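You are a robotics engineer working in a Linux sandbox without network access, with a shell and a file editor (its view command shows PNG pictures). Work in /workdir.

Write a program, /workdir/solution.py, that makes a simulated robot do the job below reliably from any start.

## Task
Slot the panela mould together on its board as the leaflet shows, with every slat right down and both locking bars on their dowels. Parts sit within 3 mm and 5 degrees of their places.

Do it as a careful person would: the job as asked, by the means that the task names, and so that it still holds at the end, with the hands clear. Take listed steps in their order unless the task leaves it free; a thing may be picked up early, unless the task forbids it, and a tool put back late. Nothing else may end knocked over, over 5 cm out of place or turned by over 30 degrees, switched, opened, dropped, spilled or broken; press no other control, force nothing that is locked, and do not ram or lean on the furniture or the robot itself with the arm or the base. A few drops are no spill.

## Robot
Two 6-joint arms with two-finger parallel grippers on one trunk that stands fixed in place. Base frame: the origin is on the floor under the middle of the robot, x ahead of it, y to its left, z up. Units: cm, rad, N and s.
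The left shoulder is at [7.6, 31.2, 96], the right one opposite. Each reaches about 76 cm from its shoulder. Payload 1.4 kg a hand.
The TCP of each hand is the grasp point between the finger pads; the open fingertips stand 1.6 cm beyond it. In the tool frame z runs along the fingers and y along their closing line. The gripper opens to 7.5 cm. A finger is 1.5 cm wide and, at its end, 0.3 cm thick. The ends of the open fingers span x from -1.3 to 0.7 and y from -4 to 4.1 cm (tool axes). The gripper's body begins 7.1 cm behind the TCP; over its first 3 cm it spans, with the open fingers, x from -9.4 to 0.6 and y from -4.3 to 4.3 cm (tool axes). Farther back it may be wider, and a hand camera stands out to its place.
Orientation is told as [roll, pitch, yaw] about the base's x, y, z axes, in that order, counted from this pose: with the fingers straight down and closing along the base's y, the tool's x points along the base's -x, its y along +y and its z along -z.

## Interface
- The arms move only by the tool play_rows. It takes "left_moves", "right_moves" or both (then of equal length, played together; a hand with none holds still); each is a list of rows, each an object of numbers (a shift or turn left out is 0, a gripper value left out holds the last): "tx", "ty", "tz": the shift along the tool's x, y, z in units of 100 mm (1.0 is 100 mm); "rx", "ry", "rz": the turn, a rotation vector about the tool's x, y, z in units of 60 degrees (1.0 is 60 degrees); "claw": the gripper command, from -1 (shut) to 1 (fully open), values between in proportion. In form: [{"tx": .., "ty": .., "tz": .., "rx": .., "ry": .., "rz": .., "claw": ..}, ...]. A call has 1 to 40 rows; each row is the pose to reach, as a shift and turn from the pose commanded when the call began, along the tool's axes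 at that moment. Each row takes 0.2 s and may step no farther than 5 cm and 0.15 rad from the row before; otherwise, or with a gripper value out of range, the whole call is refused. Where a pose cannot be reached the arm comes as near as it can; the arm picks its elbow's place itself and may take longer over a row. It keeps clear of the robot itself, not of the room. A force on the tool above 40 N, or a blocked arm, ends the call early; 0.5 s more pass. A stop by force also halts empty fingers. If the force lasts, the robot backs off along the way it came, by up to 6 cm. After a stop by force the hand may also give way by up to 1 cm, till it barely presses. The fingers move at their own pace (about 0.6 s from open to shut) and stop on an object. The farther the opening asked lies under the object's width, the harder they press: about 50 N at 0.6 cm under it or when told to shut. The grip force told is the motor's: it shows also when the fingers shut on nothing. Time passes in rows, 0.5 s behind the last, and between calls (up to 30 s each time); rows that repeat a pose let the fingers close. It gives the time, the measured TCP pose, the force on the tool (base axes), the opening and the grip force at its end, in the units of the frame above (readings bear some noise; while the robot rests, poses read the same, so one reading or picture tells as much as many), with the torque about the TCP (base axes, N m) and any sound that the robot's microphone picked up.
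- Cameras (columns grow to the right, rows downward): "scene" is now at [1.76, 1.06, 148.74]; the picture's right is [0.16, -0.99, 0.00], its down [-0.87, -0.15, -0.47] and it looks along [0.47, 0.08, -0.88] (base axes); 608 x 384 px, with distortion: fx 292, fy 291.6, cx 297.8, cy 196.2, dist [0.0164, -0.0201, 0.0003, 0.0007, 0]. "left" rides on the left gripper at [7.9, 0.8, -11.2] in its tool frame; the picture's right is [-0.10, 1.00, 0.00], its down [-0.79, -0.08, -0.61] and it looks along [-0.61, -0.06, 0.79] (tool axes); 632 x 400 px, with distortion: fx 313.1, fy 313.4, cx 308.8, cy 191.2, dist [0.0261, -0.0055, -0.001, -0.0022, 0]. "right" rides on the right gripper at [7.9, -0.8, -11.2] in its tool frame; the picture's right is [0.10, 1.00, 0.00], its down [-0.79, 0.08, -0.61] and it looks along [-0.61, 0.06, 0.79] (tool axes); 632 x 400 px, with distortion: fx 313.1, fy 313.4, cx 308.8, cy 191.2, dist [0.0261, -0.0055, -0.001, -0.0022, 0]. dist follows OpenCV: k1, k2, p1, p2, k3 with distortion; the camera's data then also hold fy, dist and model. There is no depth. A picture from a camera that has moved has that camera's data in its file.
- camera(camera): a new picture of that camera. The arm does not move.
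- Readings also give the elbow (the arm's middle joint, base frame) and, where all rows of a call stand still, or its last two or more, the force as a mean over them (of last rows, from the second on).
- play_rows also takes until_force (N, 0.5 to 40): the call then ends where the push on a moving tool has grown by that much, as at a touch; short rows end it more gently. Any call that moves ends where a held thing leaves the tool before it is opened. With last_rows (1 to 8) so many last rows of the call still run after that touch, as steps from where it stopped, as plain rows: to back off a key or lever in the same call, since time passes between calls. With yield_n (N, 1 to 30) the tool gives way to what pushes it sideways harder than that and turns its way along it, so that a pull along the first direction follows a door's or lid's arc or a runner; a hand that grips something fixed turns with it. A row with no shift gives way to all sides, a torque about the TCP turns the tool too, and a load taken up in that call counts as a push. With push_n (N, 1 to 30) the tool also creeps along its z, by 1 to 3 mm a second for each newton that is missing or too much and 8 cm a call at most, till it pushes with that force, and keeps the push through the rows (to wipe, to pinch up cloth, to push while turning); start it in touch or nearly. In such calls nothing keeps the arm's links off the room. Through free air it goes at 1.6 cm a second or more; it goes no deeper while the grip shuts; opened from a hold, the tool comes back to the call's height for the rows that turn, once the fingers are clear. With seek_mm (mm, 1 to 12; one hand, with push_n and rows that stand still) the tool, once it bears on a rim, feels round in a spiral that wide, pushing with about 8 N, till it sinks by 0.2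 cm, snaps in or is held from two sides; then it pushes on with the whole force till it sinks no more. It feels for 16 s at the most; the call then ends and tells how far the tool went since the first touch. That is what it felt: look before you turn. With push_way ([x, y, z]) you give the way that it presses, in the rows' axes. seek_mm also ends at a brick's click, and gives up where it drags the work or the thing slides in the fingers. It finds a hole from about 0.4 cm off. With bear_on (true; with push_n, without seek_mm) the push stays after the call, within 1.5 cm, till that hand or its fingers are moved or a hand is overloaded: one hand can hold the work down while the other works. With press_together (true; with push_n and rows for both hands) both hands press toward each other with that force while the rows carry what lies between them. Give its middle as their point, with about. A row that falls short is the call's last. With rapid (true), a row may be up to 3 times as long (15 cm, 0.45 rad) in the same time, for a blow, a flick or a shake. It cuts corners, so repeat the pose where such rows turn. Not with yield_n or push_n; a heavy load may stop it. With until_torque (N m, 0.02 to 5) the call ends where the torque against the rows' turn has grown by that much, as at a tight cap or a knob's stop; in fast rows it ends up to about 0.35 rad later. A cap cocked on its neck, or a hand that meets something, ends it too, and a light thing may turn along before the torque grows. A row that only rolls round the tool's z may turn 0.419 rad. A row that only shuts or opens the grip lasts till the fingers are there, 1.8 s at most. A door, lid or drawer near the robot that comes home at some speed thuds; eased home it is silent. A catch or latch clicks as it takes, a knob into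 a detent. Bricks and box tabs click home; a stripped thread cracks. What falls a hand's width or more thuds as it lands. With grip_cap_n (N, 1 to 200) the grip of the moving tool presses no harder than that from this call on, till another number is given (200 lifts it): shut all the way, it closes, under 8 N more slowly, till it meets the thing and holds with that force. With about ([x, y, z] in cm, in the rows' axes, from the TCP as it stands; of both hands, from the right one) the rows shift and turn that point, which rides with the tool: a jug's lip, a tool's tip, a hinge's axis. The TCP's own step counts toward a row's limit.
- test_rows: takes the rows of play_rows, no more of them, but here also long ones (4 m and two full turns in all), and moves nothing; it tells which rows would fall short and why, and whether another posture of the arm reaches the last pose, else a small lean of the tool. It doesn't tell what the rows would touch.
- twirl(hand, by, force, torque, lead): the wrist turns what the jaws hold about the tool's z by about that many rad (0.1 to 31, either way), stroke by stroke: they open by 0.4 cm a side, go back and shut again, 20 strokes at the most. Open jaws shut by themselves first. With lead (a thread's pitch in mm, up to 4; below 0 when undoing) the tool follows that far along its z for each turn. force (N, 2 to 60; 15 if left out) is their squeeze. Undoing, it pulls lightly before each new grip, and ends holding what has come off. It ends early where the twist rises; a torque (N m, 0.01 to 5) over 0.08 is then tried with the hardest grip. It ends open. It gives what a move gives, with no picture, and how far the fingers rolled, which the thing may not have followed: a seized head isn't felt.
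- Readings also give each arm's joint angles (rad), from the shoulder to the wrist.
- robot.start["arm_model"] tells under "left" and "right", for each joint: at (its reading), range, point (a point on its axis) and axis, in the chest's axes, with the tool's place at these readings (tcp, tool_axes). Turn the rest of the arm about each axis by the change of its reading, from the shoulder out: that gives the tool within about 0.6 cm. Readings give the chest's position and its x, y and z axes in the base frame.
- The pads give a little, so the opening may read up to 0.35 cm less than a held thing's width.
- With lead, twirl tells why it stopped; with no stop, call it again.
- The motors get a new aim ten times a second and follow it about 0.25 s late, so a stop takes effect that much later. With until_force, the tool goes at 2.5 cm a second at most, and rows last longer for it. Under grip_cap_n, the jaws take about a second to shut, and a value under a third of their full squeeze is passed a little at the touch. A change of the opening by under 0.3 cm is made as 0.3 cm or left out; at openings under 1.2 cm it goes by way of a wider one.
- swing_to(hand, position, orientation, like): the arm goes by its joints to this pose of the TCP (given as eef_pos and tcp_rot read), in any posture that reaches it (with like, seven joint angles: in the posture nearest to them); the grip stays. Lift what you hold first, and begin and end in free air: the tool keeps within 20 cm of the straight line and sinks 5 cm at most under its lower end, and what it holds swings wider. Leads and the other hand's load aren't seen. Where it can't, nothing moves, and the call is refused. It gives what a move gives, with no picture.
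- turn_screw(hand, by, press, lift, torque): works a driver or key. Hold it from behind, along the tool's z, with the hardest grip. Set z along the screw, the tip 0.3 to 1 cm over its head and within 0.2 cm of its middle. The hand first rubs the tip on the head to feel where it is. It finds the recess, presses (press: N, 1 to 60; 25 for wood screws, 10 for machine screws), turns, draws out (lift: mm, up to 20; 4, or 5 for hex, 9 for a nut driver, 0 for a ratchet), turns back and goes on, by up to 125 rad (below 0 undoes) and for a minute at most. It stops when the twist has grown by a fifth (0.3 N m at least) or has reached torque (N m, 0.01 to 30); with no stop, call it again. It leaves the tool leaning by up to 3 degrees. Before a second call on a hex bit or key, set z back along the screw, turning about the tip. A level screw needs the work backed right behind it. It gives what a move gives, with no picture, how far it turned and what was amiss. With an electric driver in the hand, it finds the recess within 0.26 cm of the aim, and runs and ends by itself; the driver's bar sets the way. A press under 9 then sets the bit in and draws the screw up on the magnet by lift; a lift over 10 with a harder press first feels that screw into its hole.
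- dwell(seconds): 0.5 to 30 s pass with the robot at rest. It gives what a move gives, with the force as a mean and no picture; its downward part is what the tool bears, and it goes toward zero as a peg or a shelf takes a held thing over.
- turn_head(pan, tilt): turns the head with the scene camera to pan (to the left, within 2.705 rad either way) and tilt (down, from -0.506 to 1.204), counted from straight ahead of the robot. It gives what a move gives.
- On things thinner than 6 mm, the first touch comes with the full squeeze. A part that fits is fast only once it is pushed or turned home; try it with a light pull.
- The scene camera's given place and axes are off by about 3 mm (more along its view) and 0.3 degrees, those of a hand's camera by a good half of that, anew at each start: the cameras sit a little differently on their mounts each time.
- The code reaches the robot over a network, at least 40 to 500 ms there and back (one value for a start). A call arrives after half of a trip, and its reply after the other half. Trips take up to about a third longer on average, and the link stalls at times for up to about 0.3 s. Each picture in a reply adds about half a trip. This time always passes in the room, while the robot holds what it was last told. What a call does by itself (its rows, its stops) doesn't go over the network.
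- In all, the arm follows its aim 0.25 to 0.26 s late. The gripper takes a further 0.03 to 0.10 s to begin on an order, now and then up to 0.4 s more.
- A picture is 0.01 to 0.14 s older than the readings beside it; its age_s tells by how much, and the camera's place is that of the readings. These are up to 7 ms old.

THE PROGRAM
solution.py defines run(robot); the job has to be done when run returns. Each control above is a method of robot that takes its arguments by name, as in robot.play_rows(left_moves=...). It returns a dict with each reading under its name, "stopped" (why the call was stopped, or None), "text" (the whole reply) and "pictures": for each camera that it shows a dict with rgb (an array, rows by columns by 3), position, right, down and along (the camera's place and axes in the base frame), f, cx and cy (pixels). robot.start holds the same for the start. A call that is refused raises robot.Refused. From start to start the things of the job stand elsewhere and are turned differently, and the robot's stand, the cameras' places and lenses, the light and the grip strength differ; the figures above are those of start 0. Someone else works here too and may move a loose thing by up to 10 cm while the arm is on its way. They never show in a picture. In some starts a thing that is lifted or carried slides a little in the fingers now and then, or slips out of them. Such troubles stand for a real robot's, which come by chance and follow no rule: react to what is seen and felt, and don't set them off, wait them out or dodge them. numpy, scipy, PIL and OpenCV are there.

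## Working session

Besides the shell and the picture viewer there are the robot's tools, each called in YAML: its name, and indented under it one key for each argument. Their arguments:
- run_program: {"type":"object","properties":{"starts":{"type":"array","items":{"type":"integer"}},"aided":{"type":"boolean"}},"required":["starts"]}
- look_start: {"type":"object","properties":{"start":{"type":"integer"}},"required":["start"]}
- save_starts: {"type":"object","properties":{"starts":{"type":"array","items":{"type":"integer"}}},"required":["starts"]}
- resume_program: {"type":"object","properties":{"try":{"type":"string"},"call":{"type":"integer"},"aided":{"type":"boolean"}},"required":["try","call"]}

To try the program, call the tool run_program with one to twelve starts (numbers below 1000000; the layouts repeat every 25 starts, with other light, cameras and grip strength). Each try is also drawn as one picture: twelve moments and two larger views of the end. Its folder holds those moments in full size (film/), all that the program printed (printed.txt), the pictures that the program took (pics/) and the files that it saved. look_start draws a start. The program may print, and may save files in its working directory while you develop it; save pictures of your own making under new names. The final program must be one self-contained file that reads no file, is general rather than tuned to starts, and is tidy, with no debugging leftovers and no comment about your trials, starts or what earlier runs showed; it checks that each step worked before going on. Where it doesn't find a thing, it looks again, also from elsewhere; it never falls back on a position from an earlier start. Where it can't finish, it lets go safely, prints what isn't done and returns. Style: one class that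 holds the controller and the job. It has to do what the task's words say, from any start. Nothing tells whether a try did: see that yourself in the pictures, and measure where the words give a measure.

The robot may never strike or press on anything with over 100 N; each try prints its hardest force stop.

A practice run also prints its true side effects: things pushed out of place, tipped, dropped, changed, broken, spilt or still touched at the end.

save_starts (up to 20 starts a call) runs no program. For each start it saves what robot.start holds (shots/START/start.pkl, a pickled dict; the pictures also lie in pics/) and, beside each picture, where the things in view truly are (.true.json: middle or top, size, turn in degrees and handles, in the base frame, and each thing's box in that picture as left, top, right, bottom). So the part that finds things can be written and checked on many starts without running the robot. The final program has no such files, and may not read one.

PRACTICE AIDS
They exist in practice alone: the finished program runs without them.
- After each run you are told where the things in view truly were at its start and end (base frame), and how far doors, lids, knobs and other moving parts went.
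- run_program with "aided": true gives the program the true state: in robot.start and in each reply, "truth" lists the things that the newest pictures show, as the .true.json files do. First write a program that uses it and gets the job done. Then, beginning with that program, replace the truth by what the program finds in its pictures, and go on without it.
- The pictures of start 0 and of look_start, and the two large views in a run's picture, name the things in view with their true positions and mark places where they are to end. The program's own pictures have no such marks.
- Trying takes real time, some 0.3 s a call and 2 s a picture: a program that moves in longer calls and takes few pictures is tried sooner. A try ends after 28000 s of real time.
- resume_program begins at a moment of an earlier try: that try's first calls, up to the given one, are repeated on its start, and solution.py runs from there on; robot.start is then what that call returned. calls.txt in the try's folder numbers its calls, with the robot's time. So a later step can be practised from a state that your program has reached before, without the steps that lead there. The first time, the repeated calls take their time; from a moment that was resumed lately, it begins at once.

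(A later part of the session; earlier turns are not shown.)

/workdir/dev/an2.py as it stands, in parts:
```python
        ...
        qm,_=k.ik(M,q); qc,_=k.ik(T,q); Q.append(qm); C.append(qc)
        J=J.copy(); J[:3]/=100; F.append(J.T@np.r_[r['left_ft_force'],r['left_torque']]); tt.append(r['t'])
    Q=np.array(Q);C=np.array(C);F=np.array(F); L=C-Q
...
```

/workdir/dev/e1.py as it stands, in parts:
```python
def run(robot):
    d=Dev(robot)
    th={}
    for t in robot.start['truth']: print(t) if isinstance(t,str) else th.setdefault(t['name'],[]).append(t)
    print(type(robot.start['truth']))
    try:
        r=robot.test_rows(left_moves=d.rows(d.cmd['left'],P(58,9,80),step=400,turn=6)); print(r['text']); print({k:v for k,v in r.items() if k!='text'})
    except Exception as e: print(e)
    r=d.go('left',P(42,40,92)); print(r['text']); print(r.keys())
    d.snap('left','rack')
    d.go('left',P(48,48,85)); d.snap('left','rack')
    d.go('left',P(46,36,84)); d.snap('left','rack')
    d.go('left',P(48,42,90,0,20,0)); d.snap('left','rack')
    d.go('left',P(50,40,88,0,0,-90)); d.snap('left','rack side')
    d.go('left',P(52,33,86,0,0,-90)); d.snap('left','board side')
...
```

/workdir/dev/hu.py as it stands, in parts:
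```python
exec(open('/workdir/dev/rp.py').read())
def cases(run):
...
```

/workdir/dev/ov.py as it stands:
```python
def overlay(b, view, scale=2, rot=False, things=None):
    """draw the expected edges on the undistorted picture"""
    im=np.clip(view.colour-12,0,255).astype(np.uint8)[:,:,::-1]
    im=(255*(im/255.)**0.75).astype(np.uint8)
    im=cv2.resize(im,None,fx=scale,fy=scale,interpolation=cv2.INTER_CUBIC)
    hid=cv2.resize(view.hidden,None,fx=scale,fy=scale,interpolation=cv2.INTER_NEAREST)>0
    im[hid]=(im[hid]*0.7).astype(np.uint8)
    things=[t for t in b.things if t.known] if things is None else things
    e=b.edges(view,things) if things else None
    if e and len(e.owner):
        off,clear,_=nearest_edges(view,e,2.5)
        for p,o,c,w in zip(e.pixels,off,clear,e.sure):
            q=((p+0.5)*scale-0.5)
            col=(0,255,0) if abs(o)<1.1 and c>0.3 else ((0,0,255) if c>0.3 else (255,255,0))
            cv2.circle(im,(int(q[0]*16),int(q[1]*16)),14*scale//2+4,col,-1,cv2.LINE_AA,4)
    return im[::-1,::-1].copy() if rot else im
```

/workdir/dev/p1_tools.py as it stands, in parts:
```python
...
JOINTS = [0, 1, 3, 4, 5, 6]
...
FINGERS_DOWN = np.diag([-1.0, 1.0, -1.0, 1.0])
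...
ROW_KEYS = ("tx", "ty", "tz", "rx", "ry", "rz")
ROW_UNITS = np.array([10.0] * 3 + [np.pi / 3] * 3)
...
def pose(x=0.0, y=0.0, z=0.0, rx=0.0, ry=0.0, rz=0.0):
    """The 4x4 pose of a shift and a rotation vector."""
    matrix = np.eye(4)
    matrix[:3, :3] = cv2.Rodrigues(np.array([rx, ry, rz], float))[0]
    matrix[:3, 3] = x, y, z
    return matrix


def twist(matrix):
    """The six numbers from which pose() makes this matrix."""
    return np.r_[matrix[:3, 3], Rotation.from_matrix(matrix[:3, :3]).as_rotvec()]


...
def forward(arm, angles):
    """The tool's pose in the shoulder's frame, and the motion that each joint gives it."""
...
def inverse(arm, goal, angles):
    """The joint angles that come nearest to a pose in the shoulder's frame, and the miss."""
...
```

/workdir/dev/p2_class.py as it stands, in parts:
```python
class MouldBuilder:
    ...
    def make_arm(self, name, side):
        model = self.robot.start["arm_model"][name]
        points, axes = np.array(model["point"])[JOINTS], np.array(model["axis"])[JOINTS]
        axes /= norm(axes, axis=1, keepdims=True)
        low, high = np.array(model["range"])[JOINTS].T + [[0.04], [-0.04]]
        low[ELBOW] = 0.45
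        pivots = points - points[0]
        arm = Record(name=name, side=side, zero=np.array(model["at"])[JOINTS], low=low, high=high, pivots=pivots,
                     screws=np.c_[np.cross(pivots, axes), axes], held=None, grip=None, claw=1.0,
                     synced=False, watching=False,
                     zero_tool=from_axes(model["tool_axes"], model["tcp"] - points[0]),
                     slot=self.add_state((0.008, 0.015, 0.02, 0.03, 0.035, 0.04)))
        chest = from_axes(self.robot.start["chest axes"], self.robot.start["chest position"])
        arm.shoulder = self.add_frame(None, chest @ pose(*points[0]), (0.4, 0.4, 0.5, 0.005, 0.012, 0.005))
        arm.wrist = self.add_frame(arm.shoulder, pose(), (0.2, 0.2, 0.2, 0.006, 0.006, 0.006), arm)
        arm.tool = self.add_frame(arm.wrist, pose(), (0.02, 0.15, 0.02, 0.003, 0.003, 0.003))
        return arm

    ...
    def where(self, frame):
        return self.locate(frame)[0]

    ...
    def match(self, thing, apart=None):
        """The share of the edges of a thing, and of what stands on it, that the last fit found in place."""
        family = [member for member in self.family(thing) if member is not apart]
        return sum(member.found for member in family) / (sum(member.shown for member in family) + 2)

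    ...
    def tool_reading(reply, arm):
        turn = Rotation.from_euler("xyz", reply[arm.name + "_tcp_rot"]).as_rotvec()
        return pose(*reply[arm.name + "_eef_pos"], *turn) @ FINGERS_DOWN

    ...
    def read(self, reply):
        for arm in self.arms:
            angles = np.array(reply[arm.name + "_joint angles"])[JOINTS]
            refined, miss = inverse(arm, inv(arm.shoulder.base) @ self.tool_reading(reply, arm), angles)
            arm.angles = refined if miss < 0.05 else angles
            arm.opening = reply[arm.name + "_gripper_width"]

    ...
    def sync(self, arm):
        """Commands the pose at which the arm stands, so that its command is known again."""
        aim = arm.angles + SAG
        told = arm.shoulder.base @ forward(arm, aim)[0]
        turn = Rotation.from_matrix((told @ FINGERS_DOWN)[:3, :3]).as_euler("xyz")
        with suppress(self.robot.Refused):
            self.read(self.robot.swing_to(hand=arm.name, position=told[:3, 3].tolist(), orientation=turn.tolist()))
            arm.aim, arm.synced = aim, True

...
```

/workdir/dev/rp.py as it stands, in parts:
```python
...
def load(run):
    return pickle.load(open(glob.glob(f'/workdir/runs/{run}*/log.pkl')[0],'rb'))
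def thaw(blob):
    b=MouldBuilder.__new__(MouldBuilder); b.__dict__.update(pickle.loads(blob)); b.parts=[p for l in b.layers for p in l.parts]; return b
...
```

```bash
cd /workdir/dev; cat > /tmp/c2.py <<'EOF'
exec(open('/workdir/dev/rp.py').read())
L=load(sys.argv[1]); a=sys.argv[2]; b=thaw(L['end']); arm=b.arms[a=='right']; print('low',arm.low,'high',arm.high)
for n,k,kw,r in L['calls']:
    if any(int(x.split('-')[0])<=n<=int(x.split('-')[1]) for x in sys.argv[3:]) and k!='camera':
        rows=kw.get(a+'_moves')
        print(n,k,len(rows or []),np.array([rows[-1][q] for q in ROW_KEYS])*ROW_UNITS if rows else kw if k=='swing_to' else '','t',r['t'],r[a+'_eef_pos'],r[a+'_tcp_rot'],'F',r[a+'_ft_force'],r[a+'_gripper_width'],'q',r[a+'_joint angles'])
        if r['stopped'] or k=='swing_to': print('    ',r['text'][:330].replace('\n',' | '))
EOF
python3 /tmp/c2.py 011_start19 left 168-178 345-352; grep -h "sync" ../runs/0{08,09,10,11}*/printed.txt | grep True | cut -c1-100
```

```text
low [-2.54 -1.5   0.45 -1.5   0.07 -2.02] high [2.98 2.02 3.01 1.5  3.07 2.02]
170 play_rows 0  t 273.5 [58.01, 26.46, 95.99] [0.209, -0.534, -1.536] F [-4.4, -0.7, -3.1] 7.48 q [-0.017, 0.869, 0.0, 0.688, 1.333, 1.054, -1.429]
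171 play_rows 0  t 275.0 [58.02, 26.46, 95.99] [0.209, -0.534, -1.536] F [-5.6, -1.7, -3.8] 7.48 q [-0.017, 0.869, 0.0, 0.688, 1.333, 1.054, -1.429]
172 play_rows 0  t 277.9 [58.02, 26.45, 95.99] [0.209, -0.534, -1.536] F [-5.2, -1.1, -3.1] 7.48 q [-0.017, 0.869, 0.0, 0.688, 1.333, 1.054, -1.429]
175 swing_to 0 {'hand': 'left', 'position': [58.06459353747694, 26.450757511454363, 95.95378969454924], 'orientation': [0.2090002326418866, -0.5340000165255201, -1.5360000417969735]} t 281.0 [58.22, 26.51, 95.84] [0.213, -0.534, -1.538] F [9.8, 0.1, 1.2] 7.48 q [-0.017, 0.874, 0.0, 0.686, 1.326, 1.054, -1.428]
     t: 281.0 | left_eef_pos: [58.22, 26.51, 95.84] | left_tcp_rot: [0.213, -0.534, -1.538] | left_ft_force: [9.8, 0.1, 1.2] | left_torque: [-0.02, 0.02, -0.02] | left_gripper_width: 7.48 | left_finger_force: 0.1 | left_joint angles: [-0.017, 0.874, 0.0, 0.686, 1.326, 1.054, -1.428] | left_elbow: [28.18, 30.41, 112.9] | right_eef_pos: [58.0, 4.66, 86.
176 play_rows 40 [ 8.42 -4.84  3.46 -1.2   0.21 -2.69] t 284.6 [61.14, 27.38, 90.32] [0.023, -0.482, -0.84] F [-7.4, -1.0, -3.2] 4.99 q [0.002, 1.065, 0.0, 0.536, 1.187, 1.236, -0.773]
     t: 284.6 | left_eef_pos: [61.14, 27.38, 90.32] | left_tcp_rot: [0.023, -0.482, -0.84] | left_ft_force: [-7.4, -1.0, -3.2] | left_torque: [0.03, -0.05, 0.08] | left_gripper_width: 4.99 | left_finger_force: 0.0 | left_joint angles: [0.002, 1.065, 0.0, 0.536, 1.187, 1.236, -0.773] | left_elbow: [31.09, 30.01, 108.79] | right_eef_pos: [57.98, 4.71, 8
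177 swing_to 0 {'hand': 'left', 'position': [61.17320042200241, 27.379978398656704, 90.27541051658699], 'orientation': [0.022999226524461847, -0.48199933104418746, -0.8399998483349761]} t 285.5 [61.15, 27.43, 90.62] [0.024, -0.481, -0.837] F [5.3, 0.3, 2.9] 4.99 q [0.0, 1.066, 0.0, 0.522, 1.197, 1.236, -0.771]
     t: 285.5 | left_eef_pos: [61.15, 27.43, 90.62] | left_tcp_rot: [0.024, -0.481, -0.837] | left_ft_force: [5.3, 0.3, 2.9] | left_torque: [0.0, 0.07, 0.02] | left_gripper_width: 4.99 | left_finger_force: 0.0 | left_joint angles: [0.0, 1.066, 0.0, 0.522, 1.197, 1.236, -0.771] | left_elbow: [31.11, 30.01, 108.69] | right_eef_pos: [57.99, 4.69, 86.93] | 
178 play_rows 24 [ 32.05 -12.09 -24.83  -0.28   0.45  -0.82] t 291.1 [25.59, 48.56, 97.06] [0.075, -0.059, 0.023] F [1.7, 1.1, 1.2] 4.99 q [-0.648, 0.037, 0.0, 1.82, 1.192, 1.597, -0.623]
345 play_rows 0  t 568.9 [59.53, 20.21, 96.55] [0.243, -0.569, -1.553] F [-7.9, -0.9, -5.2] 7.46 q [0.098, 0.923, 0.0, 0.583, 1.285, 1.058, -1.292]
346 play_rows 0  t 571.7 [59.54, 20.2, 96.56] [0.243, -0.569, -1.553] F [-7.6, -0.4, -4.8] 7.46 q [0.098, 0.925, 0.0, 0.583, 1.285, 1.056, -1.292]
349 play_rows 0  t 580.8 [59.56, 20.18, 96.56] [0.244, -0.569, -1.555] F [-7.5, -0.7, -4.0] 7.46 q [0.098, 0.925, 0.0, 0.581, 1.285, 1.056, -1.292]
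350 swing_to 0 {'hand': 'left', 'position': [59.59959628096658, 20.176080959159464, 96.52060885653827], 'orientation': [0.2440008977462783, -0.5690001579870982, -1.5550002002446917]} t 581.7 [59.91, 20.22, 96.79] [0.265, -0.569, -1.567] F [-12.3, -0.2, -4.4] 7.46 q [0.098, 0.923, 0.0, 0.579, 1.269, 1.058, -1.293]
     t: 581.7 | left_eef_pos: [59.91, 20.22, 96.79] | left_tcp_rot: [0.265, -0.569, -1.567] | left_ft_force: [-12.3, -0.2, -4.4] | left_torque: [-0.01, -0.2, -0.02] | left_gripper_width: 7.46 | left_finger_force: 0.1 | left_joint angles: [0.098, 0.923, 0.0, 0.579, 1.269, 1.058, -1.293] | left_elbow: [28.9, 27.69, 111.9] | right_eef_pos: [25.45, -46.91
351 play_rows 26 [-15.73  -8.27  18.02  -0.49   0.08  -1.18] t 585.0 [57.2, 10.84, 89.85] [0.019, -0.414, -0.956] F [9.8, -3.3, 1.9] 1.8 q [0.335, 1.059, 0.0, 0.557, 1.171, 1.349, -0.579]
     t: 585.0 | left_eef_pos: [57.2, 10.84, 89.85] | left_tcp_rot: [0.019, -0.414, -0.956] | left_ft_force: [9.8, -3.3, 1.9] | left_torque: [0.08, 0.06, 0.02] | left_gripper_width: 1.8 | left_finger_force: 0.0 | left_joint angles: [0.335, 1.059, 0.0, 0.557, 1.171, 1.349, -0.579] | left_elbow: [29.61, 21.79, 108.9] | right_eef_pos: [25.48, -46.93, 96.8
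352 swing_to 0 {'hand': 'left', 'position': [57.23223547038555, 10.828800311319913, 89.80577993718644], 'orientation': [0.018999959969715208, -0.4139999465252939, -0.9559999920219906]} t 585.9 [56.95, 10.82, 89.13] [0.007, -0.398, -0.953] F [11.4, -3.9, 1.6] 1.8 q [0.337, 1.068, 0.0, 0.565, 1.173, 1.349, -0.578]
     t: 585.9 | left_eef_pos: [56.95, 10.82, 89.13] | left_tcp_rot: [0.007, -0.398, -0.953] | left_ft_force: [11.4, -3.9, 1.6] | left_torque: [0.0, 0.04, -0.02] | left_gripper_width: 1.8 | left_finger_force: 0.1 | left_joint angles: [0.337, 1.068, 0.0, 0.565, 1.173, 1.349, -0.578] | left_elbow: [29.69, 21.71, 108.71] | right_eef_pos: [25.48, -46.93, 9
   sync #473 right True [ -2.19  29.07 -48.99  32.81  -6.89 -14.76]
   sync #504 right True [  4.26 -40.54  96.53 -46.23   4.66   6.4 ]
   sync #513 right True [  0.58 -13.06  45.18 -24.6    3.96   4.37]
   sync #525 right True [  6.59 -25.18  45.17 -33.48  -5.56   8.73]
   sync #139 left True [ -3.92  16.82 -72.22  44.22  -0.47  -0.13]
   sync #63 right True [ -0.86  -1.02  14.46  98.5  -11.45  -7.15]
   sync #70 left True [  0.37   2.88 -49.89  31.25   4.07  -5.21]
   sync #479 left True [  0.6   35.64 -52.67  29.54 -10.67 -13.52]
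   sync #612 left True [ -5.04 -36.78 -53.92 -11.14  -7.4   -7.07]
   sync #504 left True [ -3.11  22.01 -55.54  48.43   3.03  -4.72]
   sync #310 left True [ -2.82 -38.34  81.76 -32.91  -7.29  -4.74]
   sync #174 left True [ 3.23  1.39  7.65 79.09 -4.56 -0.05]
   sync #202 right True [-14.1   11.27  -7.18   2.11 -29.44 -23.39]
   sync #261 left True [  2.41  25.41 -37.26  48.95  -8.64  -8.58]
   sync #349 left True [  0.76   1.17   9.92 116.77  -7.29  -5.96]
   sync #401 right True [ -1.49  31.78 -54.98  31.68 -17.66 -12.18]
   sync #455 left True [ 1.92  9.75 -9.09 54.41 -8.38 -8.08]
   sync #493 left True [-1.19 -5.9   2.44 73.89  3.14  0.48]
   sync #516 left True [  3.44   5.04 -49.63 173.14   6.8    7.72]
```

```bash
cd /workdir/dev; cat > /tmp/tx.py <<'EOF'
exec(open('/workdir/dev/rp.py').read())
import re,collections
cnt=collections.Counter(); ex={}
for f in sorted(glob.glob('/workdir/runs/01[01]*/log.pkl')):
    L=pickle.load(open(f,'rb'))
    for n,k,kw,r in L['calls']:
        if k=='camera': continue
        for key in r:
            if not re.match(r'(left|right)_|chest|head pan|t$|text|truth|stopped',key): cnt['KEY '+key]+=1
        for line in r['text'].split('\n'):
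            if not re.match(r'(left|right)_|chest|head pan|t:|truth',line):
                key=re.sub(r'[-\d.]+','#',line)[:230]; cnt[key]+=1; ex.setdefault(key,[]).append((f.split('/')[3],n,line[:300]))
for k,v in cnt.most_common(14): print(v,k,ex.get(k,[''])[0][:2])
L=load('011_start19')
for n,k,kw,r in L['calls']:
    if 150<=n<=156 and k!='camera' and 'left_moves' in kw: print(n,len(kw['left_moves']),r['left_joint angles'],r['left_ft_force'],[l for l in r['text'].split('\n') if not re.match(r'(left|right)_|chest|head pan|t:|truth',l)])
print(L['start']['arm_model']['left'])
EOF
python3 /tmp/tx.py
```

```text
1956 KEY left joints allow a turn about the tool's z of 
1956 left joints allow a turn about the tool's z of: [#, #] ('010_start11', 2)
1417 KEY right joints allow a turn about the tool's z of 
1417 right joints allow a turn about the tool's z of: [#, #] ('010_start11', 4)
307 KEY stops so far 
307 stops so far: #, the hardest at # N ('011_start19', 176)
2 stopped in row # (right hand): the held thing left the tool; the commanded pose is now the measured one ('010_start11', 313)
2 stopped in row # (left hand): the force on the tool passed its limit at # N (the readings are from after the stop); the commanded pose is now the measured one ('011_start19', 176)
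1 KEY heard 
1 heard: thud ('010_start11', 89)
1 KEY left hand out of reach, approached as far as the arm can 
1 left hand out of reach, approached as far as the arm can: row # (row #: the arm is stretched; short by # cm and # rad) ('010_start11', 572)
1 stopped in row # (left hand): the held thing left the tool; the commanded pose is now the measured one ('011_start19', 62)
{'at': [-0.62762, 0.08238, 0.0, 1.79472, 1.26693, 1.57307, -0.62884], 'range': [[-2.58309, 3.01942], [-1.53589, 2.05949], [0.0, 0.0], [0.03491, 3.05433], [-1.53589, 1.53589], [0.03491, 3.10669], [-2.05949, 2.05949]], 'point': [[6.0, 30.0, -4.09], [7.62, 31.17, 0.0], [7.62, 31.17, 0.0], [9.38, 32.45, 26.31], [29.75, 47.23, 24.64], [32.93, 49.54, 17.23], [29.72, 47.22, 13.71]], 'axis': [[0.0, 0.0, -1.0], [-0.5873, 0.8094, 0.0], [0.0, 0.0, 0.0], [-0.5873, 0.8094, 0.0], [-0.5873, 0.8094, 0.0], [0.8094, 0.5873, -0.0024], [0.0033, -0.0004, 1.0]], 'slides': [False, False, False, False, False, False, False], 'tcp': [25.28, 47.23, 0.63], 'tool_axes': [[-1.0, 0.0011, 0.0033], [0.0011, 1.0, 0.0004], [-0.0033, 0.0004, -1.0]]}
```

```bash
cd /workdir/dev; cat > paths.py <<'EOF'
exec(open('/workdir/dev/rp.py').read())
def paths(f):
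    L=pickle.load(open(f,'rb')); b=thaw(L['end']); b.read(L['start']); aims={}; out=[]
    for n,k,kw,r in L['calls']:
        if k=='camera': continue
        b.read(r)
        for a in b.arms:
            if k=='swing_to' and kw['hand']==a.name:
                T=pose(*kw['position'],*Rotation.from_euler('xyz',kw['orientation']).as_rotvec())@FINGERS_DOWN
                aims[a.name]=inverse(a,inv(a.shoulder.base)@T,a.angles)[0]
            rows=kw.get(a.name+'_moves')
            if rows and a.name in aims:
                T0=forward(a,aims[a.name])[0]; P=[aims[a.name]]; lo=a.low; a.low=a.low-0.2; hi=a.high; a.high=a.high+0.2
                for row in rows: P.append(inverse(a,T0@pose(*np.array([row[q] for q in ROW_KEYS])*ROW_UNITS),P[-1])[0])
                a.low=lo; a.high=hi
                aims[a.name]=P[-1]; out.append((f.split('/')[3],n,a.name,np.array(P),a.angles.copy(),r['stopped'],r[a.name+'_ft_force'],r[a.name+'_torque']))
                if r['stopped']: del aims[a.name]
    return out
if __name__=='__main__':
    A=sum((paths(f) for f in sorted(glob.glob('/workdir/runs/01[01]*/log.pkl'))),[]); pickle.dump(A,open('/tmp/paths.pkl','wb'))
    for x in A:
        if x[5] and 'force' in x[5]: print(x[:3],x[4]); print(x[3][6:20:2])
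    S=sorted(((np.abs(np.diff(x[3][:,2]))/np.sin(x[3][1:,2]/2)).max(),x[3][:,2].min(),x[3][0,2],x[3][-1,2],x[0],x[1],bool(x[5])) for x in A)
    for s in S[-10:]: print(np.array(s[:4]),s[4:])
    print('J4 short:')
    for x in A:
        d=x[3][-1]-x[4]
        if not x[5] and abs(d[3])>0.055 and len(x[3])>6: print(x[:3],x[3][-1],d*1000,x[6],x[7])
EOF
python3 paths.py | cut -c1-200 | head -70
```

```text
('011_start19', 176, 'left') [ 0.    1.06  0.54  1.18  1.24 -0.77]
[[-0.01  0.95  0.56  1.39  1.1  -1.26]
 [-0.    0.98  0.51  1.41  1.14 -1.15]
 [-0.    1.    0.49  1.41  1.18 -1.  ]
 [ 0.    1.05  0.43  1.41  1.23 -0.81]
 [ 0.    1.06  0.43  1.41  1.28 -0.63]
 [-0.01  1.08  0.43  1.41  1.33 -0.43]
 [-0.01  1.06  0.48  1.41  1.38 -0.28]]
('011_start19', 351, 'left') [ 0.33  1.06  0.57  1.17  1.35 -0.58]
[[ 0.18  0.98  0.52  1.24  1.16 -1.04]
 [ 0.24  1.02  0.47  1.23  1.23 -0.87]
 [ 0.3   1.06  0.43  1.21  1.31 -0.67]
 [ 0.37  1.08  0.43  1.16  1.4  -0.46]
 [ 0.43  1.11  0.43  1.12  1.49 -0.25]
 [ 0.49  1.13  0.43  1.08  1.57 -0.05]
 [ 0.53  1.15  0.43  1.04  1.64  0.12]]
[0.44 0.53 0.53 0.77] ('011_start19', 421, False)
[0.45 0.44 1.78 0.44] ('011_start0', 27, False)
[0.48 0.43 1.76 0.43] ('010_start11', 215, False)
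[0.51 0.43 1.76 0.43] ('010_start17', 111, False)
[0.52 0.43 1.79 0.43] ('010_start16', 215, False)
[0.59 0.29 0.46 0.29] ('010_start11', 572, False)
[0.62 0.43 1.04 0.43] ('010_start11', 669, False)
[0.69 0.43 1.77 0.43] ('011_start19', 85, False)
[0.75 0.29 0.29 0.56] ('010_start11', 573, False)
[0.9  0.42 1.36 0.42] ('011_start4', 470, False)
J4 short:
('010_start11', 564, 'left') [0.66 1.21 0.44 0.97 1.99 0.64] [  5.9  -45.6   92.32 -55.34   8.68   9.56] [-3.3, 3.2, -1.2] [-0.03, 0.05, -0.04]
('010_start18', 496, 'left') [0.72 1.15 0.79 0.66 2.04 0.59] [-4.34 14.03 -3.12 66.98  2.29 -0.93] [9.3, -8.7, 4.0] [0.02, 0.09, -0.03]
('011_start19', 111, 'left') [-0.01  0.87  0.69  1.41  1.05 -1.43] [  6.07   9.01 -14.04  78.53  -6.31  -0.16] [-11.9, -1.9, -4.8] [0.04, -0.51, 0.02]
('011_start19', 319, 'left') [ 0.1   0.93  0.58  1.4   1.05 -1.3 ] [  2.54   8.24  -9.97 116.78  -7.8   -5.93] [-12.0, 0.2, -6.7] [-0.03, -0.69, 0.04]
('011_start19', 457, 'left') [ 0.1   0.87  0.63  1.39  1.07 -1.26] [ 0.75 -1.8   4.93 74.7   4.53  3.05] [-6.3, -0.3, -3.4] [-0.11, -0.51, -0.01]
```

```bash
cd /workdir/dev; cat > /tmp/j4.py <<'EOF'
exec(open('/workdir/dev/rp.py').read())
A=pickle.load(open('/tmp/paths.pkl','rb'))
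L=load('011_start19')
for n,k,kw,r in L['calls']:
    if k!='camera' and (110<=n<=114 or n in(130,172) or 319<=n<=321 or n==346): print(n,'left_moves' in kw,r['left_joint angles'],r['left_ft_force'],r['left_torque'],r['left_eef_pos'],r['right_eef_pos'],r['right_elbow'])
print('ends with large J4:')
R=[np.r_[x[2]=='right',x[3][-1],(x[3][-1]-x[4])[3]*1000,x[7]] for x in A if len(x[3])>8 and x[3][-1,3]>1.15 and x[3][-1,2]<1.5 and not x[5]]
R=np.array(R); print(R[np.argsort(-R[:,4])][:22])
EOF
python3 /tmp/j4.py | cut -c1-200; python3 - <<'EOF'
exec(open('/workdir/dev/rp.py').read())
L=load('011_start19'); print([(i,s['n'],s['arm']) for i,s in enumerate(L['snaps']) if 105<s['n']<182 or 319<s['n']<356])
EOF
```

```text
110 False [-0.637, 0.021, 0.0, 1.845, 1.182, 1.606, -0.621] [-1.9, -2.3, -0.5] [0.01, 0.05, -0.01] [25.38, 48.25, 96.86] [57.58, 4.68, 87.2] [25.28, -13.8, 108.52]
111 True [-0.019, 0.864, 0.0, 0.705, 1.333, 1.056, -1.428] [-11.9, -1.9, -4.8] [0.04, -0.51, 0.02] [57.69, 26.62, 95.68] [57.54, 4.69, 87.17] [25.28, -13.8, 108.52]
114 False [-0.019, 0.864, 0.0, 0.698, 1.333, 1.056, -1.428] [-10.8, -1.4, -5.3] [0.06, -0.45, 0.07] [57.84, 26.63, 95.89] [57.58, 4.34, 82.61] [25.6, -13.5, 107.9]
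130 False [-0.019, 0.866, 0.0, 0.693, 1.333, 1.054, -1.428] [-7.4, -2.1, -5.1] [0.05, -0.49, 0.06] [57.91, 26.54, 95.95] [57.55, 4.72, 82.63] [25.6, -13.5, 107.72]
172 False [-0.017, 0.869, 0.0, 0.688, 1.333, 1.054, -1.429] [-5.2, -1.1, -3.1] [0.04, -0.49, 0.01] [58.02, 26.45, 95.99] [58.0, 4.67, 86.86] [25.4, -13.7, 108.21]
319 True [0.098, 0.922, 0.0, 0.595, 1.285, 1.058, -1.29] [-12.0, 0.2, -6.7] [-0.03, -0.69, 0.04] [59.31, 20.31, 96.27] [55.37, 1.79, 86.94] [25.21, -15.29, 110.3]
346 False [0.098, 0.925, 0.0, 0.583, 1.285, 1.056, -1.292] [-7.6, -0.4, -4.8] [0.0, -0.71, 0.02] [59.54, 20.2, 96.56] [55.55, 2.16, 86.53] [25.3, -15.09, 110.02]
ends with large J4:
[[  0.    -0.     1.11   0.43   1.55   0.86  -1.39  20.25   0.03   0.06  -0.01]
 [  1.     0.04   0.78   0.76   1.54   1.    -1.33   6.83  -0.06  -0.01  -0.03]
 [  1.     0.2    1.01   0.46   1.51   1.06  -1.17  12.59  -0.06   0.02   0.  ]
 [  0.     0.1    0.95   0.56   1.5    1.02  -1.35 -10.05   0.06  -0.01   0.04]
 [  0.    -0.21   0.89   0.83   1.5    0.88  -1.63  18.69   0.09  -0.02   0.03]
 [  0.    -0.21   0.88   0.42   1.49   1.54  -0.06  11.87   0.     0.     0.04]
 [  0.    -0.02   0.84   0.75   1.49   1.02  -1.4   10.54   0.06   0.01   0.04]
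 [  0.     0.1    0.95   0.57   1.49   1.02  -1.35  16.74   0.08  -0.05   0.05]
 [  0.     0.1    0.94   0.59   1.49   1.02  -1.35   0.5    0.06  -0.05   0.06]
 [  0.    -0.11   0.95   0.84   1.48   2.16   1.83  -8.02   0.01  -0.02   0.04]
 [  0.     0.05   0.99   0.79   1.48   1.84   2.    -1.08   0.02  -0.03  -0.03]
 [  0.    -0.17   0.74   0.93   1.48   0.97  -1.65  -8.83   0.06   0.04   0.03]
 [  1.     0.05   1.     0.55   1.47   1.68   0.7    8.68   0.03   0.02   0.03]
 [  0.    -0.21   0.88   0.84   1.47   0.86  -1.72   9.7    0.08   0.02   0.03]
 [  0.    -0.25   0.92   0.41   1.47   1.47  -0.16 -27.94   0.04  -0.04   0.02]
 [  0.     0.08   0.93   0.6    1.47   1.01  -1.37   6.27   0.07  -0.06   0.06]
 [  1.     0.4    0.98   0.6    1.47   1.7    0.88   1.99   0.04  -0.02   0.06]
 [  0.     0.07   0.94   0.58   1.47   1.01  -1.37   0.98   0.03  -0.05   0.06]
 [  0.    -0.1    1.03   0.79   1.47   2.16   1.85   2.08  -0.04  -0.07  -0.05]
 [  0.    -0.13   0.97   0.68   1.46   0.86  -1.54  -0.51   0.04   0.     0.05]
 [  1.    -0.09   0.84   0.81   1.46   0.86  -1.55   3.54  -0.05  -0.02  -0.02]
 [  0.    -0.19   0.91   0.79   1.46   0.89  -1.68   5.13   0.08  -0.06   0.  ]]
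[(23, 112, 'right'), (24, 113, 'left'), (25, 121, 'right'), (26, 122, 'left'), (27, 131, 'right'), (28, 132, 'left'), (29, 141, 'right'), (30, 142, 'left'), (31, 151, 'right'), (32, 152, 'left'), (33, 168, 'right'), (34, 169, 'left'), (35, 173, 'right'), (36, 174, 'left'), (37, 181, None), (72, 320, 'right'), (73, 321, 'left'), (74, 326, 'right'), (75, 327, 'left'), (76, 336, 'right'), (77, 337, 'left'), (78, 342, 'right'), (79, 343, 'left'), (80, 347, 'right'), (81, 348, 'left'), (82, 355, None)]
```

View /workdir/runs/011_start19/film.png

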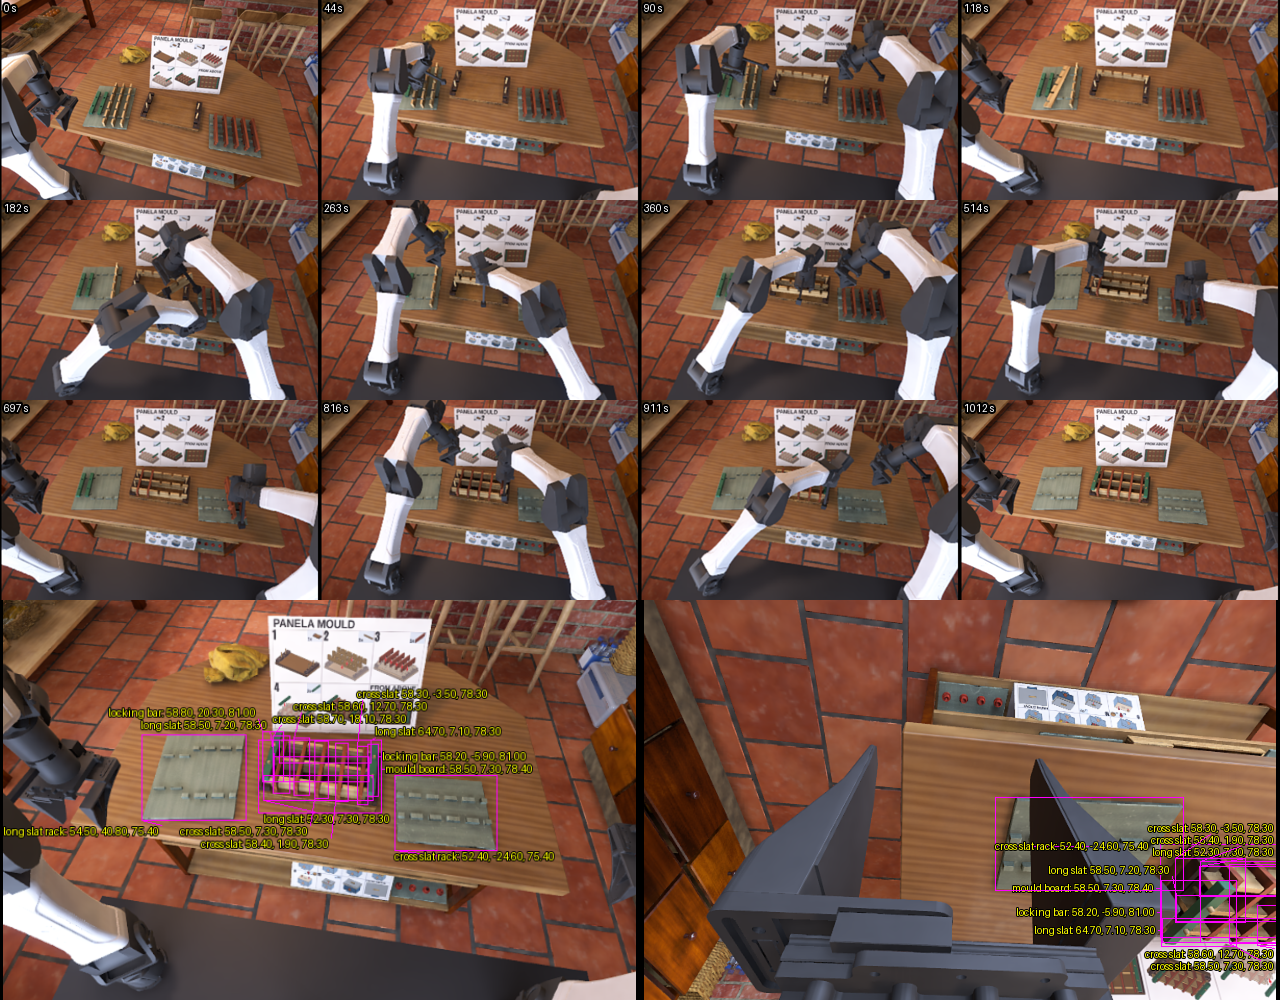

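```bash
cd /workdir/dev; grep "sync" ../runs/0{08,09,10,11}*/printed.txt | grep True | awk '{gsub(/\.\.\/runs\/|\/printed.txt:/,""); print}' | tr -s ' ' | tail -15; cat > /tmp/of.py <<'EOF'
exec(open('/workdir/dev/rp.py').read())
np.set_printoptions(precision=0)
for f in sorted(glob.glob('/workdir/runs/01[01]*/log.pkl')):
    L=pickle.load(open(f,'rb')); b=thaw(L['end'])
    mx=[max(r[a.name+'_joint angles'][4] for n,k,kw,r in L['calls'] if k!='camera') for a in b.arms]
    print(f.split('/')[3],*[b.state[a.slot]*1000 for a in b.arms],mx)
L=load('011_start19'); np.set_printoptions(precision=2)
seen=set()
for n,k,kw,r in L['calls']:
    if k!='camera' and 'left_moves' in kw and (r['left_joint angles'][4]>1.22 or abs(r['left_torque'][1])>0.3): print(n,r['left_joint angles'],r['left_torque'],r['left_eef_pos'],r['left_gripper_width'])
EOF
python3 /tmp/of.py | head -50
```

```text
009_start15 sync #139 left True [ -3.92 16.82 -72.22 44.22 -0.47 -0.13]
009_start8 sync #63 right True [ -0.86 -1.02 14.46 98.5 -11.45 -7.15]
009_start9 sync #70 left True [ 0.37 2.88 -49.89 31.25 4.07 -5.21]
009_start9 sync #479 left True [ 0.6 35.64 -52.67 29.54 -10.67 -13.52]
010_start11 sync #612 left True [ -5.04 -36.78 -53.92 -11.14 -7.4 -7.07]
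010_start18 sync #504 left True [ -3.11 22.01 -55.54 48.43 3.03 -4.72]
011_start0 sync #310 left True [ -2.82 -38.34 81.76 -32.91 -7.29 -4.74]
011_start19 sync #174 left True [ 3.23 1.39 7.65 79.09 -4.56 -0.05]
011_start19 sync #202 right True [-14.1 11.27 -7.18 2.11 -29.44 -23.39]
011_start19 sync #261 left True [ 2.41 25.41 -37.26 48.95 -8.64 -8.58]
011_start19 sync #349 left True [ 0.76 1.17 9.92 116.77 -7.29 -5.96]
011_start19 sync #401 right True [ -1.49 31.78 -54.98 31.68 -17.66 -12.18]
011_start19 sync #455 left True [ 1.92 9.75 -9.09 54.41 -8.38 -8.08]
011_start19 sync #493 left True [-1.19 -5.9 2.44 73.89 3.14 0.48]
011_start19 sync #516 left True [ 3.44 5.04 -49.63 173.14 6.8 7.72]
010_start11 [ -0.   9.  -3. -45.  -1. -34.] [-15.  16.  -3.  60. -49. -87.] [1.534, 1.372]
010_start16 [ -2.  15.  12.  37.   7. -45.] [ -7.  20.   6. -18. -39.  22.] [1.464, 1.443]
010_start17 [-2. -1.  5.  9.  1. 28.] [ -7.  11.   2.  -4. -29. -60.] [1.506, 1.499]
010_start18 [ -6.  11.  18.  49. -29.   8.] [ -9.  15.  -7.  68. -28. -27.] [1.452, 1.417]
011_start0 [ 4.  7. 18. 11. 47. 18.] [  4.   8.  -0. -33.  18. -47.] [1.503, 1.531]
011_start19 [ -6.  -4.  14. 101. -32. -29.] [ -8.   8.  10. -19. -22.  -1.] [1.412, 1.365]
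011_start3 [-1. 18.  1. 33.  6. 24.] [ -3.  15.  -4. -39. -12.  54.] [1.487, 1.316]
011_start4 [ -2.   1.  10.   8. -15. -59.] [ 1. 15.  8.  2. -1. 22.] [1.489, 1.456]
83 [1.061, 0.799, 0.0, 1.518, 1.232, 2.641, -0.953] [0.03, 0.09, 0.04] [37.67, 6.69, 91.93] 4.19
106 [1.063, 0.801, 0.0, 1.52, 1.232, 2.642, -0.955] [-0.01, 0.13, 0.06] [37.63, 6.7, 91.88] 4.99
107 [1.182, 0.806, 0.0, 1.421, 1.412, 2.588, -0.836] [0.02, -0.05, -0.05] [34.04, 3.52, 93.72] 4.99
111 [-0.019, 0.864, 0.0, 0.705, 1.333, 1.056, -1.428] [0.04, -0.51, 0.02] [57.69, 26.62, 95.68] 7.48
242 [0.096, 0.857, 0.0, 0.716, 1.33, 1.061, -1.288] [0.05, -0.1, 0.01] [56.32, 20.7, 95.66] 7.5
297 [0.276, 0.7, 0.0, 1.632, 0.213, 1.719, 0.253] [0.1, 0.42, 0.01] [55.35, 17.44, 81.4] 0.9
319 [0.098, 0.922, 0.0, 0.595, 1.285, 1.058, -1.29] [-0.03, -0.69, 0.04] [59.31, 20.31, 96.27] 7.46
418 [-0.119, 0.942, 0.0, 0.723, 1.33, 0.901, -1.501] [0.1, -0.28, 0.01] [57.89, 29.25, 92.25] 7.47
457 [0.103, 0.873, 0.0, 0.627, 1.311, 1.061, -1.265] [-0.11, -0.51, -0.01] [58.03, 20.12, 97.59] 7.47
495 [0.215, 0.951, 0.0, 0.508, 1.229, 1.082, -1.145] [-0.26, -1.01, -0.04] [59.84, 13.89, 97.69] 7.47
551 [0.752, 1.035, 0.0, 1.021, 0.363, 2.091, 0.616] [0.01, 0.35, -0.08] [55.23, -7.8, 83.71] 1.73
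```

```bash
cd /workdir/dev; cat > /tmp/of.py <<'EOF'
exec(open('/workdir/dev/rp.py').read())
L=load('011_start19')
for i,sn in enumerate(L['snaps']):
    if sn['arm']=='left' and (i<27 or sn['n'] in(244,321,420,459,497,498)or 70<i<76):
        b=thaw(sn['after']); a=b.arms[0]
        if i<12 and i%3: continue
        np.set_printoptions(precision=2); s=str(a.angles); np.set_printoptions(precision=0)
        print(i,sn['n'],a.watching,s,b.state[a.slot]*1000,b.state[a.wrist.slot][3:]*1000,f'{b.match(b.board):.2f}')
for n,k,kw,r in L['calls']:
    if n in(111,107): print(r["left joints allow a turn about the tool's z of"],r['left_elbow'],r['right_elbow'],r['right_eef_pos'],r['head pan, tilt'])
print(L['start']['chest position'],L['start']['pictures']['scene']['position'])
EOF
python3 /tmp/of.py; ls ../runs/011_start19/film/
```

```text
3 12 False [-0.04  0.86  1.14  1.17  2.3   1.75] [ -5.  17.  -6.  77. -30. -28.] [-2.  3.  2.] 0.00
9 44 False [0.41 1.01 1.14 0.22 1.85 0.33] [ -9.  13.  -2.  91. -30. -35.] [5. 8. 3.] 0.91
13 52 False [-0.05  0.77  1.2   1.12  2.04  1.71] [ -9.  10.   1.  93. -31. -34.] [2. 6. 5.] 0.00
14 54 False [-0.05  0.82  1.31  0.97  2.05  1.72] [ -9.  10.   3.  91. -31. -34.] [0. 6. 6.] 0.00
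16 69 False [-0.19  0.65  1.15  1.08  1.46 -0.67] [ -7.  10.   7.  91. -32. -31.] [-2.  3.  0.] 0.86
17 71 False [-0.08  0.63  1.19  1.05  1.71  0.6 ] [ -7.   8.   8.  91. -32. -31.] [-0.  4.  2.] 0.88
18 73 False [-0.18  0.51  1.68  0.86  1.6  -1.78] [ -7.   8.  10.  93. -32. -30.] [-2. -3.  9.] 0.85
19 75 False [-0.19  0.61  1.77  0.67  1.6  -1.79] [ -7.   6.  13.  92. -32. -30.] [-3. -1.  8.] 0.82
20 84 False [ 1.06  0.8   1.52  1.23  2.64 -0.95] [ -7.   6.  13.  92. -32. -30.] [-3. -1.  8.] 0.82
24 113 True [-0.02  0.87  0.7   1.34  1.06 -1.43] [ -9.   3.   7.  97. -32. -32.] [-13.   1.   8.] 0.90
26 122 True [-0.02  0.87  0.69  1.34  1.06 -1.43] [ -9.   4.   6.  97. -32. -33.] [-9.  2.  7.] 0.90
53 244 True [ 0.1   0.86  0.71  1.33  1.06 -1.29] [ -8.   2.   8. 100. -32. -31.] [0. 4. 1.] 0.85
73 321 True [ 0.1   0.92  0.59  1.29  1.06 -1.29] [ -8.   0.   7. 103. -31. -31.] [ 2.  9. -0.] 0.88
75 327 True [ 0.1   0.92  0.58  1.29  1.06 -1.29] [ -8.   0.   7. 103. -31. -31.] [-7.  1.  8.] 0.87
100 420 True [-0.12  0.95  0.71  1.33  0.9  -1.5 ] [ -7.  -1.   7. 103. -31. -31.] [-1.  6. 18.] 0.88
112 459 True [ 0.1   0.87  0.63  1.31  1.06 -1.26] [ -7.  -2.   7. 104. -31. -30.] [ 3.  3. 18.] 0.87
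122 497 True [ 0.21  0.95  0.51  1.23  1.08 -1.14] [ -7.  -3.   7. 104. -31. -30.] [-1.  0. 16.] 0.92
[1.222, -0.349] [14.0, 10.48, 114.29] [23.49, -16.79, 113.31] [47.42, 0.92, 92.27] [0.15, 1.0]
[0.524, -0.175] [28.12, 30.4, 113.11] [25.28, -13.8, 108.52] [57.54, 4.69, 87.17] [0.15, 1.0]
[-0.01, 0.0, 96.01] [  3.   2. 150.]
00_0s.png
01_44s.png
02_90s.png
03_118s.png
04_182s.png
05_263s.png
06_360s.png
07_514s.png
08_697s.png
09_816s.png
10_911s.png
11_1012s.png
```

```bash
cd /workdir/dev; cat > /tmp/of.py <<'EOF'
exec(open('/workdir/dev/rp.py').read())
L=load('011_start19'); k=0
for i,sn in enumerate(L['snaps']):
    if sn['arm']=='left' and i%6==0:
        b=thaw(sn['after']); a=b.arms[0]; T=a.shoulder.base@forward(a,a.angles)[0]; E=b.where(a.tool)
        tb=[t for t in sn['truth'] or [] if t['name']=='mould board']
        print(i,a.angles,'est-read',(E-T)[:3,3],'rot',np.degrees(twist(E@inv(T))[3:]),'board err',b.where(b.board)[:2,3]-tb[0]['centre'][:2] if tb else '', 'sh',b.state[a.shoulder.slot][:3],'wr',b.state[a.wrist.slot][:3])
import itertools
for n,k,kw,r in L['calls']:
    if n in(111,242,319,495,107,83,297,10,40):
        b.read(r); print(n,np.array(r['left_joint angles'])[JOINTS],b.arms[0].angles)
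EOF
python3 /tmp/of.py
```

```text
18 [-0.18  0.51  1.68  0.86  1.6  -1.78] est-read [-0.62 -0.34 -0.4 ] rot [-2.96  5.33 -1.76] board err [-0.58  0.34] sh [1.63 0.3  0.05] wr [ 0.01  0.24 -0.05]
24 [-0.02  0.87  0.7   1.34  1.06 -1.43] est-read [-0.79  0.57 -0.45] rot [-1.36  3.9  -1.19] board err [-0.53  0.32] sh [ 1.65  0.17 -0.23] wr [ 0.3  -0.02 -0.19]
30 [-0.02  0.87  0.69  1.33  1.05 -1.43] est-read [-0.91  0.56 -0.66] rot [-1.26  4.15 -1.34] board err [-0.45  0.3 ] sh [ 1.63  0.17 -0.22] wr [ 0.39 -0.16 -0.05]
36 [-0.02  0.88  0.68  1.33  1.05 -1.43] est-read [-0.92  0.53 -0.7 ] rot [-1.33  4.19 -1.37] board err [-0.45  0.22] sh [ 1.63  0.17 -0.21] wr [ 0.38 -0.17 -0.  ]
42 [0.55 0.86 1.05 0.84 1.78 0.54] est-read [-0.74  1.89 -0.73] rot [ 2.45  5.98 -1.93] board err [-0.52  0.22] sh [ 1.55  0.25 -0.24] wr [ 0.14  0.28 -0.14]
48 [0.55 0.86 1.04 0.82 1.77 0.54] est-read [-0.71  1.92 -0.77] rot [ 2.58  5.94 -2.02] board err [-0.53  0.22] sh [ 1.58  0.26 -0.26] wr [ 0.12  0.3  -0.18]
60 [0.58 0.89 1.   0.71 1.86 0.54] est-read [-0.49  1.91 -1.2 ] rot [ 3.22  5.92 -2.08] board err [-0.42  0.14] sh [ 1.68  0.28 -0.56] wr [ 0.1   0.15 -0.09]
66 [0.28 0.7  1.63 0.21 1.72 0.25] est-read [-0.85  0.88 -0.87] rot [ 1.41  6.14 -2.1 ] board err [-0.46  0.11] sh [ 1.73  0.3  -0.62] wr [-0.08 -0.16 -0.42]
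84 [0.72 0.9  0.83 1.05 2.02 1.04] est-read [-0.52  2.   -1.03] rot [ 3.93  5.79 -1.57] board err [ 0.3  -0.33] sh [ 1.7   0.29 -0.67] wr [ 0.28  0.01 -0.13]
102 [-0.12  0.94  0.71  1.33  0.9  -1.5 ] est-read [ 0.34 -0.08 -0.27] rot [-1.72  3.8  -2.13] board err [ 0.23 -0.27] sh [ 1.69  0.35 -0.58] wr [-0.2   1.02  0.23]
108 [-0.12  0.94  0.72  1.32  0.9  -1.5 ] est-read [ 0.35 -0.05 -0.35] rot [-1.71  3.93 -2.23] board err [ 0.29 -0.19] sh [ 1.69  0.35 -0.58] wr [-0.14  1.03  0.27]
114 [ 0.1   0.87  0.63  1.31  1.06 -1.27] est-read [-0.11  0.61 -0.85] rot [-0.44  4.47 -2.25] board err [ 0.23 -0.19] sh [ 1.71  0.36 -0.61] wr [0.05 0.7  0.23]
126 [ 0.22  0.96  0.54  1.22  1.08 -1.14] est-read [-0.67  1.09 -1.32] rot [ 0.48  4.32 -2.2 ] board err [ 0.31 -0.2 ] sh [ 1.7   0.37 -0.6 ] wr [0.43 0.06 0.29]
132 [-0.27  0.64  1.18  1.05  1.69  0.5 ] est-read [-1.08 -0.55 -0.25] rot [-3.08  5.58 -1.48] board err [-0.49  0.18] sh [ 1.7   0.42 -0.59] wr [ 0.2   0.07 -0.26]
144 [-0.42  0.83  1.36  0.51  1.52 -0.22] est-read [-0.79 -0.86 -0.65] rot [-3.33  5.07 -2.06] board err [-0.43  0.2 ] sh [ 1.79  0.43 -0.64] wr [ 0.13 -0.06 -0.26]Traceback (most recent call last):
  File "/tmp/of.py", line 11, in <module>
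    b.read(r); print(n,np.array(r['left_joint angles'])[JOINTS],b.arms[0].angles)
    ~~~~~~^^^
  File "<string>", line 962, in read
KeyError: 'left_joint angles'
```

```bash
cd /workdir/dev; cat > /tmp/of.py <<'EOF'
exec(open('/workdir/dev/rp.py').read())
L=load('011_start19'); k=0
for i,sn in enumerate(L['snaps']):
    if sn['arm']=='left' and (i%9==0 or i in(24,53,73,100,112,122)):
        b=thaw(sn['after']); a=b.arms[0]; E=b.where(a.tool); a.low=a.low-0.4; a.high=a.high+0.4
        q,m=inverse(a,inv(a.shoulder.base)@E,a.angles); print(i,a.watching,a.angles,q,q-a.angles,round(m,2))
for f in sorted(glob.glob('/workdir/runs/01[01]*/log.pkl')):
    b=thaw(pickle.load(open(f,'rb'))['end']); print(f.split('/')[3],*[np.r_[b.state[a.shoulder.slot][:3],b.state[a.slot][3:5]*10] for a in b.arms])
EOF
python3 /tmp/of.py
```

```text
9 False [0.41 1.01 1.14 0.22 1.85 0.33] [0.38 1.05 1.05 0.36 1.81 0.28] [-0.03  0.05 -0.09  0.15 -0.05 -0.05] 0.0
18 False [-0.18  0.51  1.68  0.86  1.6  -1.78] [-0.19  0.57  1.59  0.99  1.57 -1.82] [-0.01  0.06 -0.09  0.13 -0.03 -0.04] 0.0
24 True [-0.02  0.87  0.7   1.34  1.06 -1.43] [-0.04  0.97  0.52  1.51  1.03 -1.47] [-0.02  0.1  -0.18  0.17 -0.03 -0.04] 0.0
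36 False [-0.02  0.88  0.68  1.33  1.05 -1.43] [-0.04  0.98  0.51  1.5   1.02 -1.47] [-0.02  0.1  -0.17  0.17 -0.03 -0.04] 0.0
53 True [ 0.1   0.86  0.71  1.33  1.06 -1.29] [ 0.07  0.98  0.5   1.53  1.03 -1.34] [-0.02  0.12 -0.22  0.2  -0.03 -0.05] 0.0
73 True [ 0.1   0.92  0.59  1.29  1.06 -1.29] [ 0.08  1.01  0.45  1.45  1.03 -1.33] [-0.02  0.09 -0.14  0.16 -0.02 -0.04] 0.0
81 True [ 0.1   0.93  0.58  1.29  1.06 -1.29] [ 0.08  1.    0.46  1.43  1.03 -1.34] [-0.02  0.08 -0.12  0.14 -0.03 -0.05] 0.0
100 True [-0.12  0.95  0.71  1.33  0.9  -1.5 ] [-0.12  1.11  0.41  1.56  0.88 -1.54] [-0.    0.17 -0.31  0.23 -0.03 -0.04] 0.4
108 False [-0.12  0.94  0.72  1.32  0.9  -1.5 ] [-0.12  1.12  0.4   1.56  0.87 -1.55] [-0.01  0.18 -0.31  0.24 -0.03 -0.05] 1.28
112 True [ 0.1   0.87  0.63  1.31  1.06 -1.26] [ 0.08  1.02  0.38  1.52  1.03 -1.32] [-0.02  0.15 -0.25  0.21 -0.03 -0.06] 1.74
122 True [ 0.21  0.95  0.51  1.23  1.08 -1.14] [ 0.19  1.2   0.05  1.54  1.05 -1.2 ] [-0.02  0.25 -0.46  0.32 -0.03 -0.06] 1.15
126 True [ 0.22  0.96  0.54  1.22  1.08 -1.14] [ 0.19  1.1   0.31  1.42  1.05 -1.21] [-0.02  0.14 -0.23  0.2  -0.03 -0.06] 0.19
135 False [0.73 1.04 0.8  0.62 2.02 0.61] [0.69 1.09 0.72 0.76 1.98 0.55] [-0.03  0.05 -0.09  0.13 -0.04 -0.06] 0.0
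144 False [-0.42  0.83  1.36  0.51  1.52 -0.22] [-0.41  0.89  1.26  0.66  1.49 -0.24] [ 0.    0.06 -0.11  0.15 -0.03 -0.03] 0.0
153 False [0.21 0.89 0.88 0.92 1.66 0.2 ] [0.19 0.97 0.75 1.08 1.64 0.16] [-0.02  0.08 -0.13  0.16 -0.03 -0.04] 0.0
010_start11 [-0.75  0.25 -0.06 -0.45 -0.01] [ 1.61  0.45 -0.57  0.6  -0.49]
010_start16 [ 1.23  0.17 -0.47  0.37  0.07] [ 0.16  0.1   0.03 -0.18 -0.39]
010_start17 [ 0.23 -0.06 -0.27  0.09  0.01] [-0.04  0.01 -0.14 -0.04 -0.29]
010_start18 [ 0.83  0.74 -0.51  0.49 -0.29] [ 0.59  0.39 -0.7   0.68 -0.28]
011_start0 [ 0.6  -0.21  0.02  0.11  0.47] [-0.7   0.47 -0.09 -0.33  0.18]
011_start19 [ 1.82  0.44 -0.66  1.01 -0.32] [-0.5   0.11  0.28 -0.19 -0.22]
011_start3 [ 0.82 -0.08 -0.41  0.33  0.06] [-0.84 -0.33 -0.08 -0.39 -0.12]
011_start4 [ 0.03  0.33 -0.42  0.08 -0.15] [-0.1   0.12 -0.03  0.02 -0.01]
```

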